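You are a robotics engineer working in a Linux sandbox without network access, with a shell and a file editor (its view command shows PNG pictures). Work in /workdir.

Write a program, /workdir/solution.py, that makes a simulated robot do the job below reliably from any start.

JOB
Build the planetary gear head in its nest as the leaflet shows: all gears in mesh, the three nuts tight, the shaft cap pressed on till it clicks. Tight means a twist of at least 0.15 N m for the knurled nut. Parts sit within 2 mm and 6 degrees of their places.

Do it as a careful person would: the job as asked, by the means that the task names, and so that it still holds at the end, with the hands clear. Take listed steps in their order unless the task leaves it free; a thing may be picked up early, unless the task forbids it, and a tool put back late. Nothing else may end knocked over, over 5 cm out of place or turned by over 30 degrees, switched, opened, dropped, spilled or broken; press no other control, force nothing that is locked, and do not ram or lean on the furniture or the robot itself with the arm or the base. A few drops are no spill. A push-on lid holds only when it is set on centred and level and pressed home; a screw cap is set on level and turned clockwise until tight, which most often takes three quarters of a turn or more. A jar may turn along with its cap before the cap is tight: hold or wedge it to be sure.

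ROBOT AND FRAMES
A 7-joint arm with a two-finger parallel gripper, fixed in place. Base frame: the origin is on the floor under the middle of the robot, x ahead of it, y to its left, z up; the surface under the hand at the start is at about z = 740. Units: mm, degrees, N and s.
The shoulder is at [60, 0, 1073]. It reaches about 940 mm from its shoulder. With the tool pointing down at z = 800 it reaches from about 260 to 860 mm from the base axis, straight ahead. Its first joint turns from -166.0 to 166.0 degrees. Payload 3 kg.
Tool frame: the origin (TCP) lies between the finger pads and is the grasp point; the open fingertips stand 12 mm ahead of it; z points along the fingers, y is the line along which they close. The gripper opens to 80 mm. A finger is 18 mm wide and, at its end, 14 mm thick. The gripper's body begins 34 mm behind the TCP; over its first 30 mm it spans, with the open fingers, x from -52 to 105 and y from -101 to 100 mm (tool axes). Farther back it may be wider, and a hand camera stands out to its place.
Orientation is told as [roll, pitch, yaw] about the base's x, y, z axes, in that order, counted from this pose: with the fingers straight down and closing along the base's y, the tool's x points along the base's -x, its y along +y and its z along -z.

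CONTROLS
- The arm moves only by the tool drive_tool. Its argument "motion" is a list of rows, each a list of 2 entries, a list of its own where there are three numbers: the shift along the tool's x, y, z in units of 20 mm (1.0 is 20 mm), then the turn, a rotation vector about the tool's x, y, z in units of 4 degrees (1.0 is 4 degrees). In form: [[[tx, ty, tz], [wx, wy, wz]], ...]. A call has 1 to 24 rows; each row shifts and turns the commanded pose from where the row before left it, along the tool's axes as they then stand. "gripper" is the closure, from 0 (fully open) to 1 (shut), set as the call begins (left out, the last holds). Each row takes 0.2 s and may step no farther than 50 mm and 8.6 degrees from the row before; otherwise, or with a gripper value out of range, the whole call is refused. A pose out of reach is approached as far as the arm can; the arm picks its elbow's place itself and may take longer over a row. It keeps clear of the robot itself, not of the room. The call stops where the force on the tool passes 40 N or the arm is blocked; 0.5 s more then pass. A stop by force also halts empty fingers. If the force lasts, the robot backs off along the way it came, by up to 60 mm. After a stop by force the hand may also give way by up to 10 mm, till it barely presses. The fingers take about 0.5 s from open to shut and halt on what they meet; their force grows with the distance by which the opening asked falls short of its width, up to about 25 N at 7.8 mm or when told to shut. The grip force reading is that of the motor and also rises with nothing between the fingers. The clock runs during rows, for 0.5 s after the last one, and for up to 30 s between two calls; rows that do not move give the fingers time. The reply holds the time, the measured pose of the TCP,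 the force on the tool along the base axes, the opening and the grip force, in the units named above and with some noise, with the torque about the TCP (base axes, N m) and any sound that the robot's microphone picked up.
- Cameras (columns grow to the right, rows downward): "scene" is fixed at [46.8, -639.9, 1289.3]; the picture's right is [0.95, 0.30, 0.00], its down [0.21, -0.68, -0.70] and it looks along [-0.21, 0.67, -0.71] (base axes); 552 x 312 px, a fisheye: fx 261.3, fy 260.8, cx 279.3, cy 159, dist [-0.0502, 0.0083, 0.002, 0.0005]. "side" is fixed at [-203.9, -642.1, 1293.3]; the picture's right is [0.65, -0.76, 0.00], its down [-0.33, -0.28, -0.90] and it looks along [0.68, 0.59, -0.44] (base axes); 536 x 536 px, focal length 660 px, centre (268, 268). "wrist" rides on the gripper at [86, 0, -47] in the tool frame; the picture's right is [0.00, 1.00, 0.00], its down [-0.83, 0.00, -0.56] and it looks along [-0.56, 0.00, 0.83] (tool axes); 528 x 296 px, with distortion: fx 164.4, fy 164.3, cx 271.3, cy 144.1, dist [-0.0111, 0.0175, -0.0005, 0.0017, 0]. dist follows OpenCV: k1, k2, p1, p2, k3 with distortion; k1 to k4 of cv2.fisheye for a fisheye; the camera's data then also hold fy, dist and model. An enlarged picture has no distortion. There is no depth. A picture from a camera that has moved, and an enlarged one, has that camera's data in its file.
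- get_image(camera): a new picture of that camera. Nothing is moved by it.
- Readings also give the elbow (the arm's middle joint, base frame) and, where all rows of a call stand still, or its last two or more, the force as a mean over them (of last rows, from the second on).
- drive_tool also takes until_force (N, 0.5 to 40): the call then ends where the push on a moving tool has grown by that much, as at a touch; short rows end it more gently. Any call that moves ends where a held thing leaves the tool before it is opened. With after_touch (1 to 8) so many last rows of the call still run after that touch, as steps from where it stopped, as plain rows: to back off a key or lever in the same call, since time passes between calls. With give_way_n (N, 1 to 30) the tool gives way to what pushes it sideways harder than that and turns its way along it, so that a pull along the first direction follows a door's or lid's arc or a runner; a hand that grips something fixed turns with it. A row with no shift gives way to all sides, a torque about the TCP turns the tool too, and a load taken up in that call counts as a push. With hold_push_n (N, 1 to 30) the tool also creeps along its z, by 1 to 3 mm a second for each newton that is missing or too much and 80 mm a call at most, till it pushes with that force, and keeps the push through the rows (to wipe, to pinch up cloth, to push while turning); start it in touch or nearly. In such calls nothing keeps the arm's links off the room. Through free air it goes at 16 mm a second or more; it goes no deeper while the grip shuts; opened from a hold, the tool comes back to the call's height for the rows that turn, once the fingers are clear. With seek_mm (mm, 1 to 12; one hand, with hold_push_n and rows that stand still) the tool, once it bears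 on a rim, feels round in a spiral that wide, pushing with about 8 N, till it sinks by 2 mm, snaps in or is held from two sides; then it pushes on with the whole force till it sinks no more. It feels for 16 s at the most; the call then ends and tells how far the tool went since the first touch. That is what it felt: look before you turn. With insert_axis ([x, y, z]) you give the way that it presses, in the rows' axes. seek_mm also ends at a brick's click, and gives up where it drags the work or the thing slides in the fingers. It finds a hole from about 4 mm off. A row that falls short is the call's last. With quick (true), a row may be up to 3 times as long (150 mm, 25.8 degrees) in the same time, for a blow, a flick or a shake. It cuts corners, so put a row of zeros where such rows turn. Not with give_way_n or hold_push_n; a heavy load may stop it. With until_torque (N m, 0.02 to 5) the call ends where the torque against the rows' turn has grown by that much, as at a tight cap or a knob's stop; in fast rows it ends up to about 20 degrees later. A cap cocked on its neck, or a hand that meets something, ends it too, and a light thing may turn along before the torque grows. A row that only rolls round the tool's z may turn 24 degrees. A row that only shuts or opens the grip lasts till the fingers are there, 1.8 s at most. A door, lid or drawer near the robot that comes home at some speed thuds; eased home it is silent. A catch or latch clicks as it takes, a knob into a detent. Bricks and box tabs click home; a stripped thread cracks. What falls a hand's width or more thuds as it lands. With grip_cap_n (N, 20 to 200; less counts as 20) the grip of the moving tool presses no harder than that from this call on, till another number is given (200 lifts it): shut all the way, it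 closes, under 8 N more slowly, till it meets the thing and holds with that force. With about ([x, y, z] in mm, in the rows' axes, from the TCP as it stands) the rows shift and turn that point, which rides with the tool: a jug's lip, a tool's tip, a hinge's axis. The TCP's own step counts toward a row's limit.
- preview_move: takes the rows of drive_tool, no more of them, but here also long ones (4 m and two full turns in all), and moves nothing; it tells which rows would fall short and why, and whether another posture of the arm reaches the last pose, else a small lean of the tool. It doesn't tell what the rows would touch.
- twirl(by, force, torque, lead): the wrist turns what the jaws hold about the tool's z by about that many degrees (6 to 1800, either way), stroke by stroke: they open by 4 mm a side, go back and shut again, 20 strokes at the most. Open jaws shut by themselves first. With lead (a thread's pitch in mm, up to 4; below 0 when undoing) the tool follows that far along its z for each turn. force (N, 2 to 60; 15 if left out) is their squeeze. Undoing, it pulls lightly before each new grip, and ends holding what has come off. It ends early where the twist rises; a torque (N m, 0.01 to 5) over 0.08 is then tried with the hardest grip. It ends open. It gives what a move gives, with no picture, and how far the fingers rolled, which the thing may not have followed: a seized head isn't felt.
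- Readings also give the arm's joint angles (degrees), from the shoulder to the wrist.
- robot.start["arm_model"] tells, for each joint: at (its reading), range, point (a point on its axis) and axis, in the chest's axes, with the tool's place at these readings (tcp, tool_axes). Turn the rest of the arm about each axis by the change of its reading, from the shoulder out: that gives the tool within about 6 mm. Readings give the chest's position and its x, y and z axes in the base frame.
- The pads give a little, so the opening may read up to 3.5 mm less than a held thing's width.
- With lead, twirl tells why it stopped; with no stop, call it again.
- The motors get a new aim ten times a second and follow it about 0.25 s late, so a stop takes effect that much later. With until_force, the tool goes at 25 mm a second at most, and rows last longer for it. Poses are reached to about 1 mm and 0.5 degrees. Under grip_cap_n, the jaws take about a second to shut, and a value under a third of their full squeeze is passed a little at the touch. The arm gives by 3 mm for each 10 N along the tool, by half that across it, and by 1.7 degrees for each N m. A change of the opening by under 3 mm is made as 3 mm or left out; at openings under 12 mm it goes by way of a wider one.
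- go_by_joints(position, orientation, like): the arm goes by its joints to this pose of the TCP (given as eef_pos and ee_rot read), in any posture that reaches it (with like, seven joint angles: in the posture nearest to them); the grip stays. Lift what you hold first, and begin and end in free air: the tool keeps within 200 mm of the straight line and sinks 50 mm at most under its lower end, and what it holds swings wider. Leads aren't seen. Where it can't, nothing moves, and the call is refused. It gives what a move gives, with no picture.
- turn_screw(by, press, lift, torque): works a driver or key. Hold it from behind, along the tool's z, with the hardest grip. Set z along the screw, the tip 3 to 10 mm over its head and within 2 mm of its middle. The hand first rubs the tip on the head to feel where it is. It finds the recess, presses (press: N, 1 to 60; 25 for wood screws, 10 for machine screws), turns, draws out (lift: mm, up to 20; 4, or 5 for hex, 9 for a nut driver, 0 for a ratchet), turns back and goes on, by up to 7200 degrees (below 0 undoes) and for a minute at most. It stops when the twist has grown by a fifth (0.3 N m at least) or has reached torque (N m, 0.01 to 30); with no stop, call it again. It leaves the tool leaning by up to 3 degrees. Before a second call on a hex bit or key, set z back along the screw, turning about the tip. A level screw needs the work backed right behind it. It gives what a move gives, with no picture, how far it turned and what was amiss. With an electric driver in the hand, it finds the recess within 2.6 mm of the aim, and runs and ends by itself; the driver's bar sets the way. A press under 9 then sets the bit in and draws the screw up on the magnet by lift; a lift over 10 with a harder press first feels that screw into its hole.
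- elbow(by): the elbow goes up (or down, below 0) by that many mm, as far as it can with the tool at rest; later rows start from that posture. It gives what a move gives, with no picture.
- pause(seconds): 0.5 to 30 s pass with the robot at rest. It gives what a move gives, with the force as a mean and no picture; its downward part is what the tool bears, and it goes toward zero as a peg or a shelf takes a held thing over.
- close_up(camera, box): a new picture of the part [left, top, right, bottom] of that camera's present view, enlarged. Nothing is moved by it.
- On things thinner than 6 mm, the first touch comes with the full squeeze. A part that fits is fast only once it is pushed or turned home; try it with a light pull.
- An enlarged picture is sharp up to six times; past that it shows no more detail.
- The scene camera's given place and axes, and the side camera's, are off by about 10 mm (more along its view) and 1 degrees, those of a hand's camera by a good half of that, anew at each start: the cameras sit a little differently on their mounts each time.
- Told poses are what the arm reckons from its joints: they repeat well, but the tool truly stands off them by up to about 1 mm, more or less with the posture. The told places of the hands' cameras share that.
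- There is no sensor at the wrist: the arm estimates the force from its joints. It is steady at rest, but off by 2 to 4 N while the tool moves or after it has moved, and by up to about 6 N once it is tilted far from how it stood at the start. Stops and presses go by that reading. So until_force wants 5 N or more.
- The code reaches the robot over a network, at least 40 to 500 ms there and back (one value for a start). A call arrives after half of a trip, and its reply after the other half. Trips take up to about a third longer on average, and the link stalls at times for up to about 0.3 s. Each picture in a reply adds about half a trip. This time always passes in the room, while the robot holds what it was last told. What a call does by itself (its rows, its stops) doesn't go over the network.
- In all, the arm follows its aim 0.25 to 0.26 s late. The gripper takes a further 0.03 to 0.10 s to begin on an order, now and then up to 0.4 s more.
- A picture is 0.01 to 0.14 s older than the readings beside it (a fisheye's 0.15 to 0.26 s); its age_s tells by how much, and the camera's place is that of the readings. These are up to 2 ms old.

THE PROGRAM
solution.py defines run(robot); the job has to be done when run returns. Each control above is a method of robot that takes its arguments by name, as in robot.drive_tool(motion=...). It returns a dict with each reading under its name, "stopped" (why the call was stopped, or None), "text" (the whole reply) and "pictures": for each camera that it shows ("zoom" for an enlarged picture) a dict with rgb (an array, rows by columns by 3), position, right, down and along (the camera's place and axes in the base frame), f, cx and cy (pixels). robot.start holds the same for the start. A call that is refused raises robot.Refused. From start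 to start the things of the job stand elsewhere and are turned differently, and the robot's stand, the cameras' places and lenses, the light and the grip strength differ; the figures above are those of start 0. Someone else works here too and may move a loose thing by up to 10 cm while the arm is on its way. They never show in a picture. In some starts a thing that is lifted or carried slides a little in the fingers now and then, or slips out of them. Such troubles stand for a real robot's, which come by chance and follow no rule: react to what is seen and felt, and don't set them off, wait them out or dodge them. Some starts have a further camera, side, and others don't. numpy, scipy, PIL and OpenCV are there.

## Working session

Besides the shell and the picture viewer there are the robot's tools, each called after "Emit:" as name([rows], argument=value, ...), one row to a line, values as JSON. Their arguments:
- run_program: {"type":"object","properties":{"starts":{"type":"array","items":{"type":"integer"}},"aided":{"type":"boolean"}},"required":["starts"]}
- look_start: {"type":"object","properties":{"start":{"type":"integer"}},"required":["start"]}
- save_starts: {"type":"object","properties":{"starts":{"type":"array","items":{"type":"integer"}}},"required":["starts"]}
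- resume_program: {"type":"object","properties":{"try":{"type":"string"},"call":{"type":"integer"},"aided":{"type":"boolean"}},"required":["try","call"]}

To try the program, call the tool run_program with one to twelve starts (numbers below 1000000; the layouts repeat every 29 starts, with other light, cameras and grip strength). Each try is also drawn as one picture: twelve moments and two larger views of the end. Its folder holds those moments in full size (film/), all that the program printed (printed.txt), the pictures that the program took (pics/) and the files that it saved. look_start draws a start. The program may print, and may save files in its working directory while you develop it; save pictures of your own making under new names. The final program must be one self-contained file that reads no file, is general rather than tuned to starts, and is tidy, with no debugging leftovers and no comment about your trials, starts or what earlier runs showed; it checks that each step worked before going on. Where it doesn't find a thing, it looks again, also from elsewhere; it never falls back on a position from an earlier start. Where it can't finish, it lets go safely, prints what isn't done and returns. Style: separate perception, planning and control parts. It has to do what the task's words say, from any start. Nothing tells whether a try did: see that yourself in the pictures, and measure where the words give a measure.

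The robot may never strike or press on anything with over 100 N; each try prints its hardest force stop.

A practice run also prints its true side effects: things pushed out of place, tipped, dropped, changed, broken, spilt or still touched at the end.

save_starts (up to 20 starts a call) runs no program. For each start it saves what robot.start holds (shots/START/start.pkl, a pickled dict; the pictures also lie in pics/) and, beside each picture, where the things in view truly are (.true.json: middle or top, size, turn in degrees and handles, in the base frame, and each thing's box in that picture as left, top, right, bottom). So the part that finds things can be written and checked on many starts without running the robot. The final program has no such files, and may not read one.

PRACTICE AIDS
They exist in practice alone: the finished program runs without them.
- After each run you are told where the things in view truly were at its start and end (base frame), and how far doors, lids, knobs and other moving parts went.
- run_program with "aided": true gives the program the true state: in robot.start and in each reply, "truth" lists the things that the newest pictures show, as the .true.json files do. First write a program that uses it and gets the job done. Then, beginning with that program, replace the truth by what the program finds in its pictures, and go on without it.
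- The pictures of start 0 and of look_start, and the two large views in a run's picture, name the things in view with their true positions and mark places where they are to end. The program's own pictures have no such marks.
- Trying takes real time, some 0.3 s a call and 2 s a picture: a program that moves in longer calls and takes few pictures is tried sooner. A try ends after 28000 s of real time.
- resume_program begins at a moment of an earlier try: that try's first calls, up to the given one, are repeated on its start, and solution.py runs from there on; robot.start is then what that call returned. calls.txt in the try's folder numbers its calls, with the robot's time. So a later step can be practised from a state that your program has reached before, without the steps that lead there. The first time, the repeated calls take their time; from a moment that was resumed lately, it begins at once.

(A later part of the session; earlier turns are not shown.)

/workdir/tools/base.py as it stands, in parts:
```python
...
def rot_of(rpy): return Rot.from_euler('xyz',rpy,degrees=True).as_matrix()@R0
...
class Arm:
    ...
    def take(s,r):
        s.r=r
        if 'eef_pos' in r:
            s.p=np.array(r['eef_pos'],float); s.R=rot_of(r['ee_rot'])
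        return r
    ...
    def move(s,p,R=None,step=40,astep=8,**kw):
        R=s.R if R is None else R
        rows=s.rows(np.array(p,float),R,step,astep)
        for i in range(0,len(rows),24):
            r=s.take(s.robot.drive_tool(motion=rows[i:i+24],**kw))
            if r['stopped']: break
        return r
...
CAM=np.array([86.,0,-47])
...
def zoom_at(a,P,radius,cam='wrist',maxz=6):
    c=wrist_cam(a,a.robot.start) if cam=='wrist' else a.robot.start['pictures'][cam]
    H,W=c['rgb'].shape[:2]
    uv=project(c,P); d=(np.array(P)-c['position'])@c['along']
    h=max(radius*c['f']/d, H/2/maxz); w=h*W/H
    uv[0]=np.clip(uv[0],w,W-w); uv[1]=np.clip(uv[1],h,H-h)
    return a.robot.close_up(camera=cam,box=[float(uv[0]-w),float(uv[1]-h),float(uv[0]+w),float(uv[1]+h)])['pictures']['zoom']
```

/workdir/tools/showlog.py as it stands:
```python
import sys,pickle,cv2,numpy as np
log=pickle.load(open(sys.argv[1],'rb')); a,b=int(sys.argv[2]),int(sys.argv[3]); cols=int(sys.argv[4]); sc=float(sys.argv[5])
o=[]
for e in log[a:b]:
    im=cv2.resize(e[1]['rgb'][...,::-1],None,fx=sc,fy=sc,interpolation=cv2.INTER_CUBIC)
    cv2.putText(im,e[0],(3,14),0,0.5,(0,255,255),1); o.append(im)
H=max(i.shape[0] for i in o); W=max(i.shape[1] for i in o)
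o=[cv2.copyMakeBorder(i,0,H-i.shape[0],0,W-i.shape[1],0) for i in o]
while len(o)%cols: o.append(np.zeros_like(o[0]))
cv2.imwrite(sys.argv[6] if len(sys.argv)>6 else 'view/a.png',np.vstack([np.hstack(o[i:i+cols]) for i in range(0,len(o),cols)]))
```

View /workdir/view/a.png

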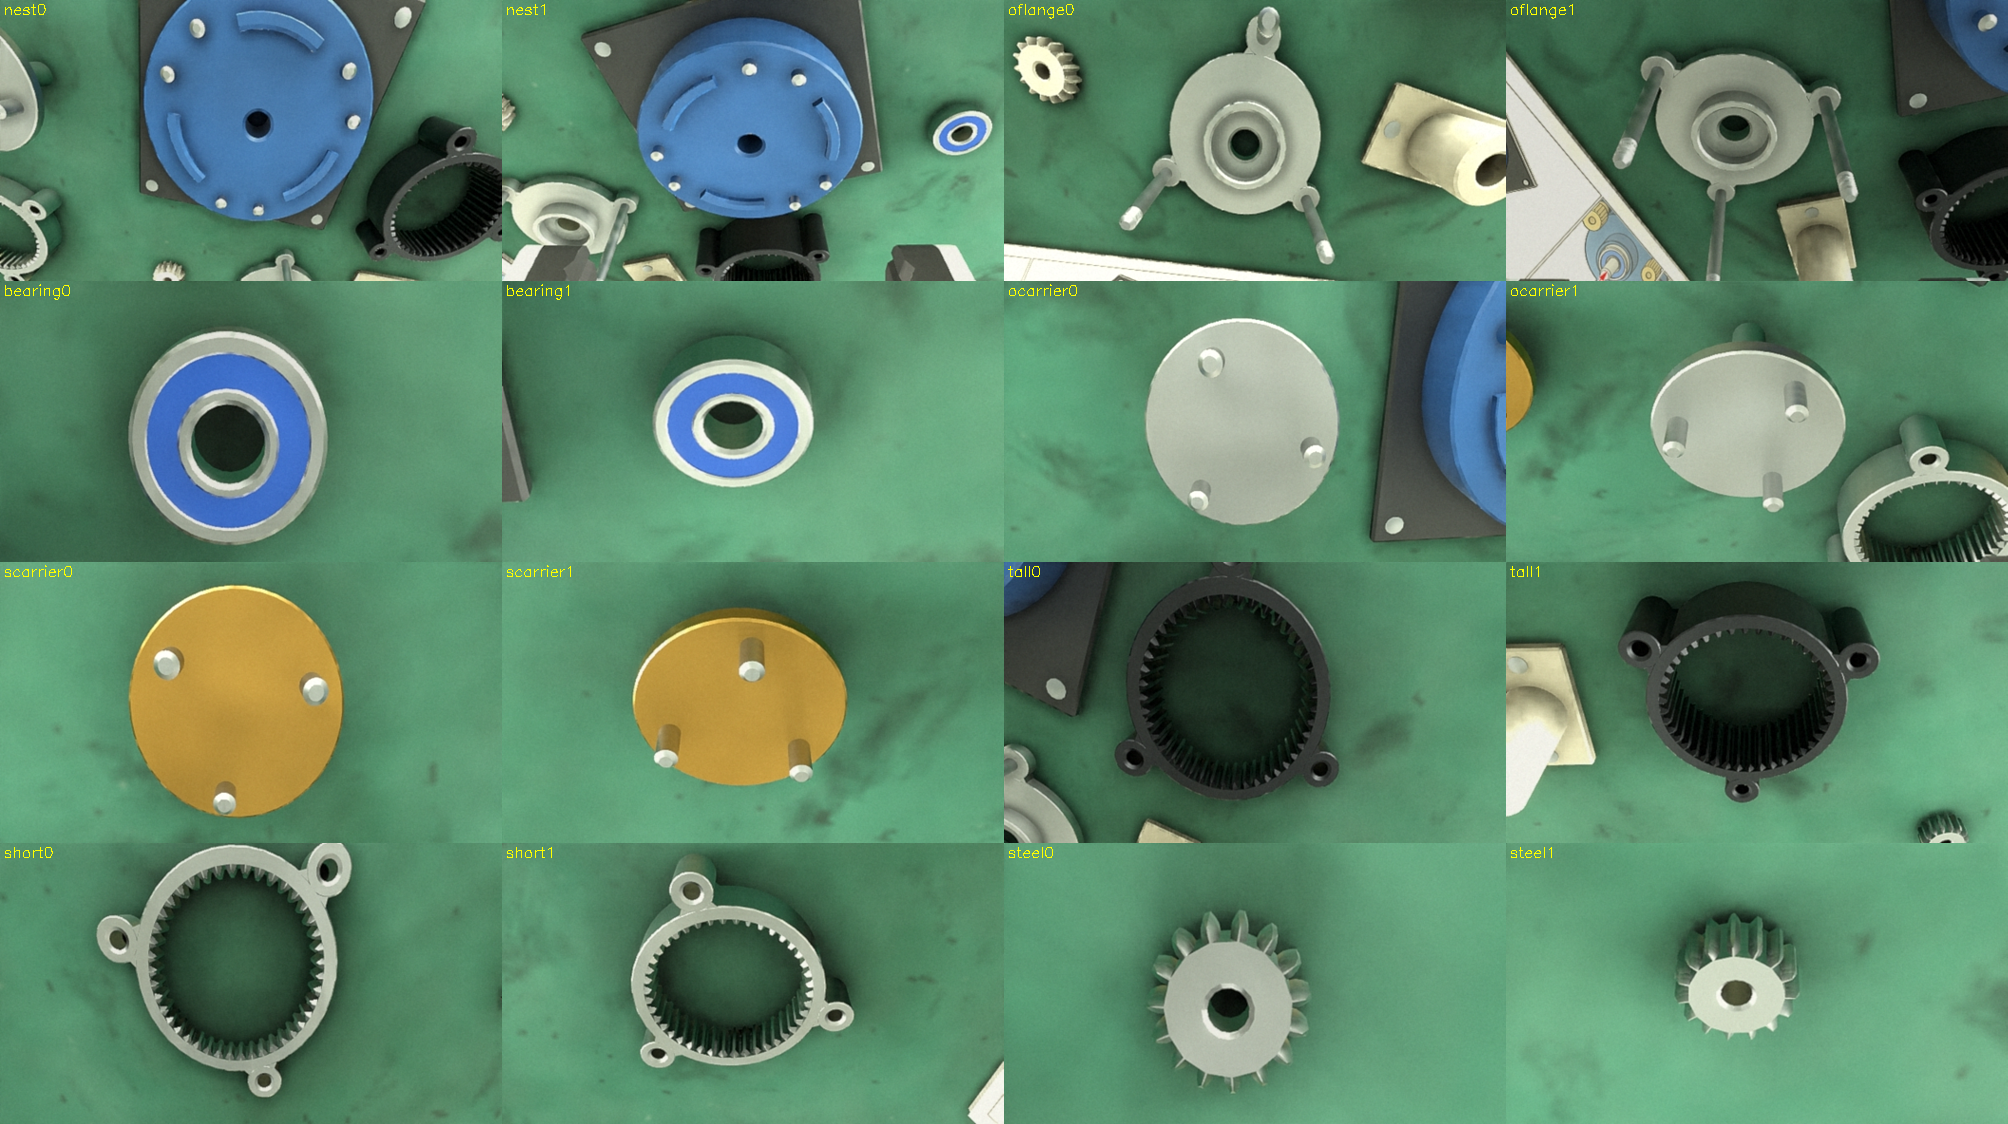

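View /workdir/view/b.png

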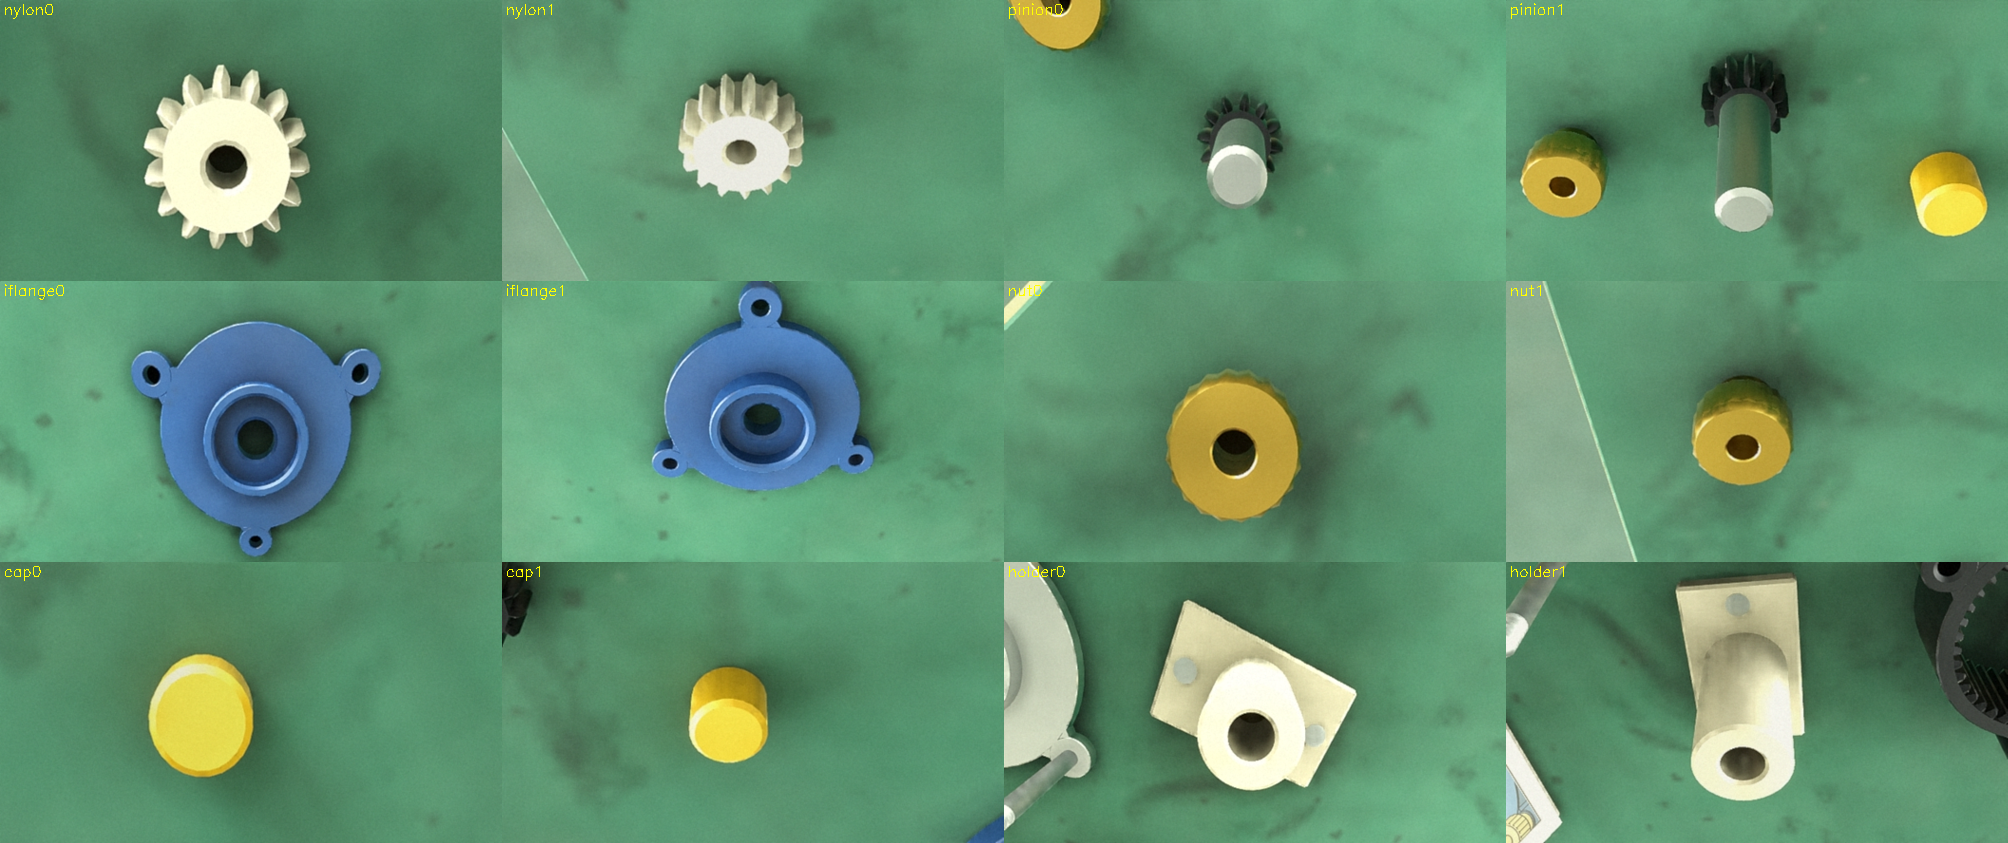

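View /workdir/view/c.png

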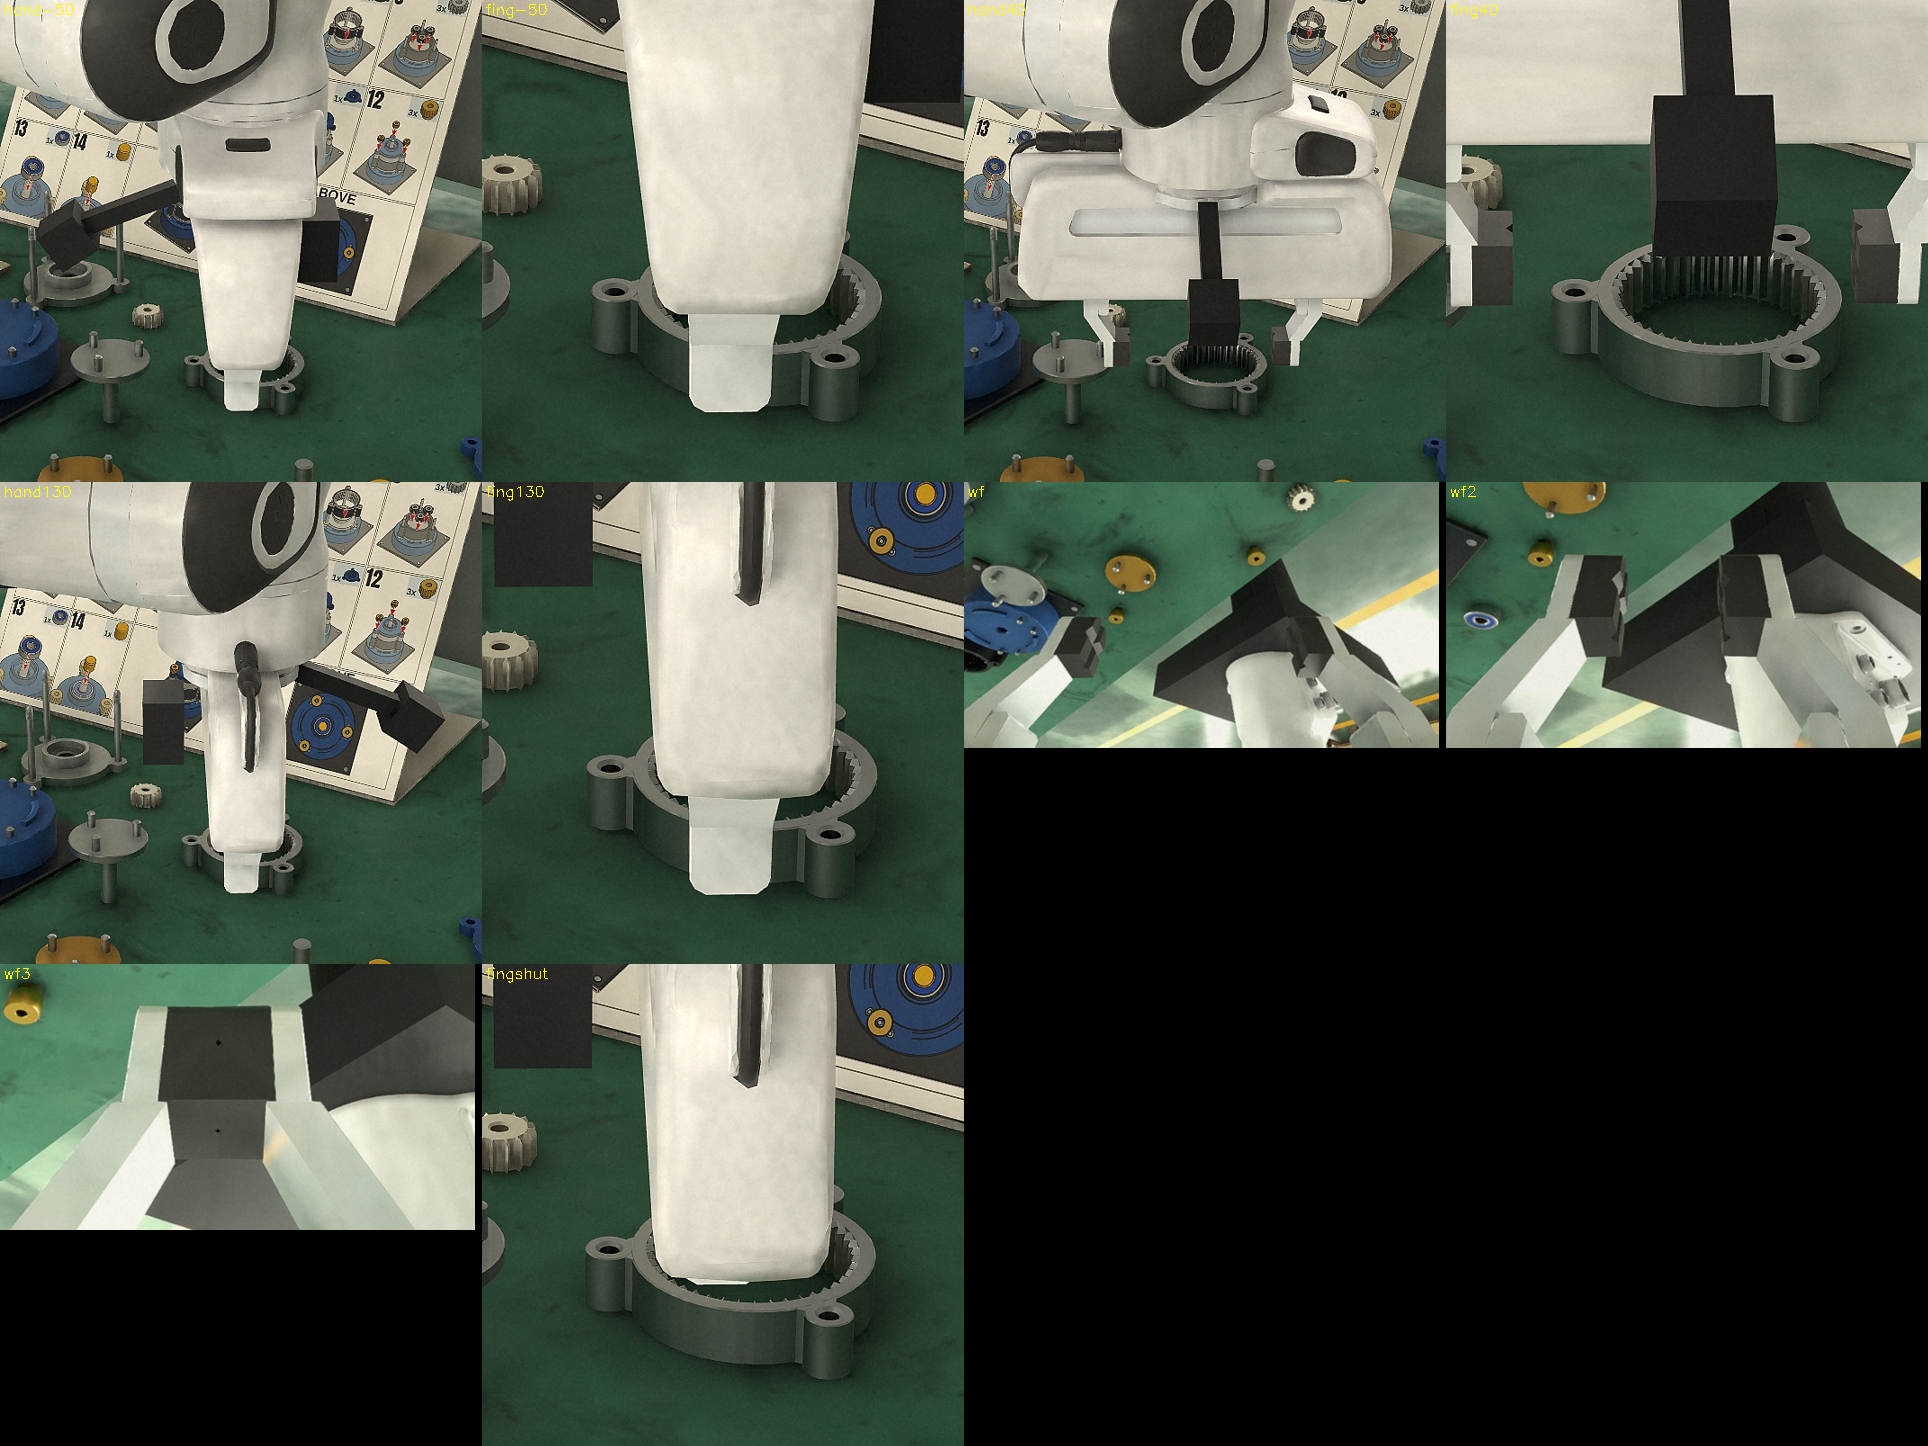

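```bash
cd /workdir; cat tools/base.py > solution.py; cat >> solution.py <<'E'
import pickle, time
def run(robot):
    a=Arm(robot); log=[]
    def shot(tag,P,rad,cam='wrist'):
        z=zoom_at(a,P,rad,cam); log.append((tag,z,a.p.copy(),a.R.copy(),a.r['joint angles'],a.r['grip_width']))
    N=np.array([460,93,765.])
    for yaw,pitch,roll,dist,z in [(10,0,0,60,900),(10,0,0,130,900),(10,0,0,86,960),(-50,0,0,86,900),(-100,0,0,86,900),(70,0,0,86,900),(130,0,0,86,900),(70,0,0,86,980),
            (10,20,0,30,900),(10,0,20,70,910),(10,0,-20,70,910),(10,-12,0,120,900)]:
        R=rot_of([roll,pitch,0]); R=Rot.from_euler('z',yaw,degrees=True).as_matrix()@R
        u=np.array([np.cos(np.radians(yaw)),np.sin(np.radians(yaw)),0])
        cam=np.array([N[0],N[1],z+47])-u*dist
        a.move(cam-R@CAM,R)
        shot('nest',N,72)
    a.move([520,0,900],rot_of([0,0,0]))
    for g in (0,0.25,0.5,0.75,1):
        a.take(robot.drive_tool(motion=[[[0,0,0],[0,0,0]]]*3,gripper=g))
        w=a.r['grip_width']
        for s in (-1,1):
            if g<1 or s>0: shot('f%.2f'%g,a.p+a.R@np.array([0,s*(w/2+(4 if g<1 else 0)),2]),14)
    a.take(robot.drive_tool(motion=[[[0,0,0],[0,0,0]]]*3,gripper=0))
    parts=dict(oflange=([599,150,765],52,-25,880),oflangeb=([599,150,750],25,-25,880),ocarrier=([467,-22,775],36,60,850),scarrier=([379,-74,755],26,170-360,800),
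      tall=([485,233,756],32,-60,830),short=([583,-66,750],30,60,800),steel=([382,332,746],13,30,770),pinion=([450,-201,763],26,-120,800),
      iflange=([592,-289,750],28,-50,780),nut=([285,-182,748],13,180,770),cap=([504,-223,748],13,90,775),holder=([579,241,765],32,-70,830))
    for n,(P,rad,yaw,zt) in parts.items():
        P=np.array(P,float)
        if abs(yaw)>150: continue
        R=rot_of([0,0,yaw]); u=R@np.array([-1.,0,0])
        tcp=np.array([P[0],P[1],zt])-u*(55 if zt<820 else 35)
        a.move([a.p[0],a.p[1],900]); a.move([tcp[0],tcp[1],900],R); a.move(tcp,R,until_force=8)
        shot(n,P,rad)
    a.move([a.p[0],a.p[1],1000]); a.move([450,300,1100],rot_of([0,0,0]))
    for P in ([379,-74,755],[285,-182,748],[467,-22,772],[450,-201,763],[460,93,760],[599,150,776]):
        shot('side',P,30,'side')
    pickle.dump(log,open('log.pkl','wb'))
E
```

```text
(no output)
```

Emit:
run_program(starts=[0])

```text
start 0: the program ran to its end; ended at 119 s after 88 calls; force stops 0; side effects: none; picture: runs/007_start0/film.png
truly, at the start (base frame, mm): output flange middle [599.0, 150.0, 776.0], turned -176.0 degrees; gear head bearing middle [608.0, 494.0, 745.0], turned -171.0 degrees; gear head bearing middle [346.0, 146.0, 745.0], turned -129.0 degrees; output carrier middle [467.0, -22.0, 772.0], turned -102.0 degrees; stage carrier middle [379.0, -74.0, 755.0], turned 158.0 degrees; tall ring gear middle [485.0, 233.0, 755.0], turned 85.0 degrees; short ring gear middle [583.0, -66.0, 749.0], turned 8.0 degrees; steel planet gear middle [382.0, 332.0, 746.0], turned 1.0 degrees; steel planet gear middle [553.0, 569.0, 746.0], turned 71.0 degrees; steel planet gear middle [659.0, 409.0, 746.0], turned -26.0 degrees; nylon planet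 gear middle [490.0, -404.0, 746.0], turned 29.0 degrees; nylon planet gear middle [600.0, 57.0, 746.0], turned -104.0 degrees; nylon planet gear middle [301.0, -256.0, 746.0], turned -103.0 degrees; input pinion middle [450.0, -201.0, 763.0], turned 115.0 degrees; input flange middle [592.0, -289.0, 749.0], turned -148.0 degrees; knurled nut middle [285.0, -182.0, 748.0], turned 165.0 degrees
truly, at the end (base frame, mm): output flange middle [599.0, 150.0, 776.0], turned -176.0 degrees; gear head bearing middle [608.0, 494.0, 745.0], turned -171.0 degrees; gear head bearing middle [346.0, 146.0, 745.0], turned -129.0 degrees; output carrier middle [467.0, -22.0, 772.0], turned -102.0 degrees; stage carrier middle [379.0, -74.0, 755.0], turned 158.0 degrees; tall ring gear middle [485.0, 233.0, 755.0], turned 85.0 degrees; short ring gear middle [583.0, -66.0, 749.0], turned 8.0 degrees; steel planet gear middle [382.0, 332.0, 746.0], turned 1.0 degrees; steel planet gear middle [553.0, 569.0, 746.0], turned 71.0 degrees; steel planet gear middle [659.0, 409.0, 746.0], turned -26.0 degrees; nylon planet gear middle [490.0, -404.0, 746.0], turned 29.0 degrees; nylon planet gear middle [600.0, 57.0, 746.0], turned -104.0 degrees; nylon planet gear middle [301.0, -256.0, 746.0], turned -103.0 degrees; input pinion middle [450.0, -201.0, 763.0], turned 115.0 degrees; input flange middle [592.0, -289.0, 749.0], turned -148.0 degrees; knurled nut middle [285.0, -182.0, 748.0], turned 165.0 degrees
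```

```bash
cd /workdir; L=runs/007_start0/log.pkl; python3 tools/showlog.py $L 0 21 4 0.95 view/a.png;python3 tools/showlog.py $L 21 31 4 0.95 view/b.png; python3 tools/showlog.py $L 31 40 3 1.1 view/c.png
```

```text
(no output)
```

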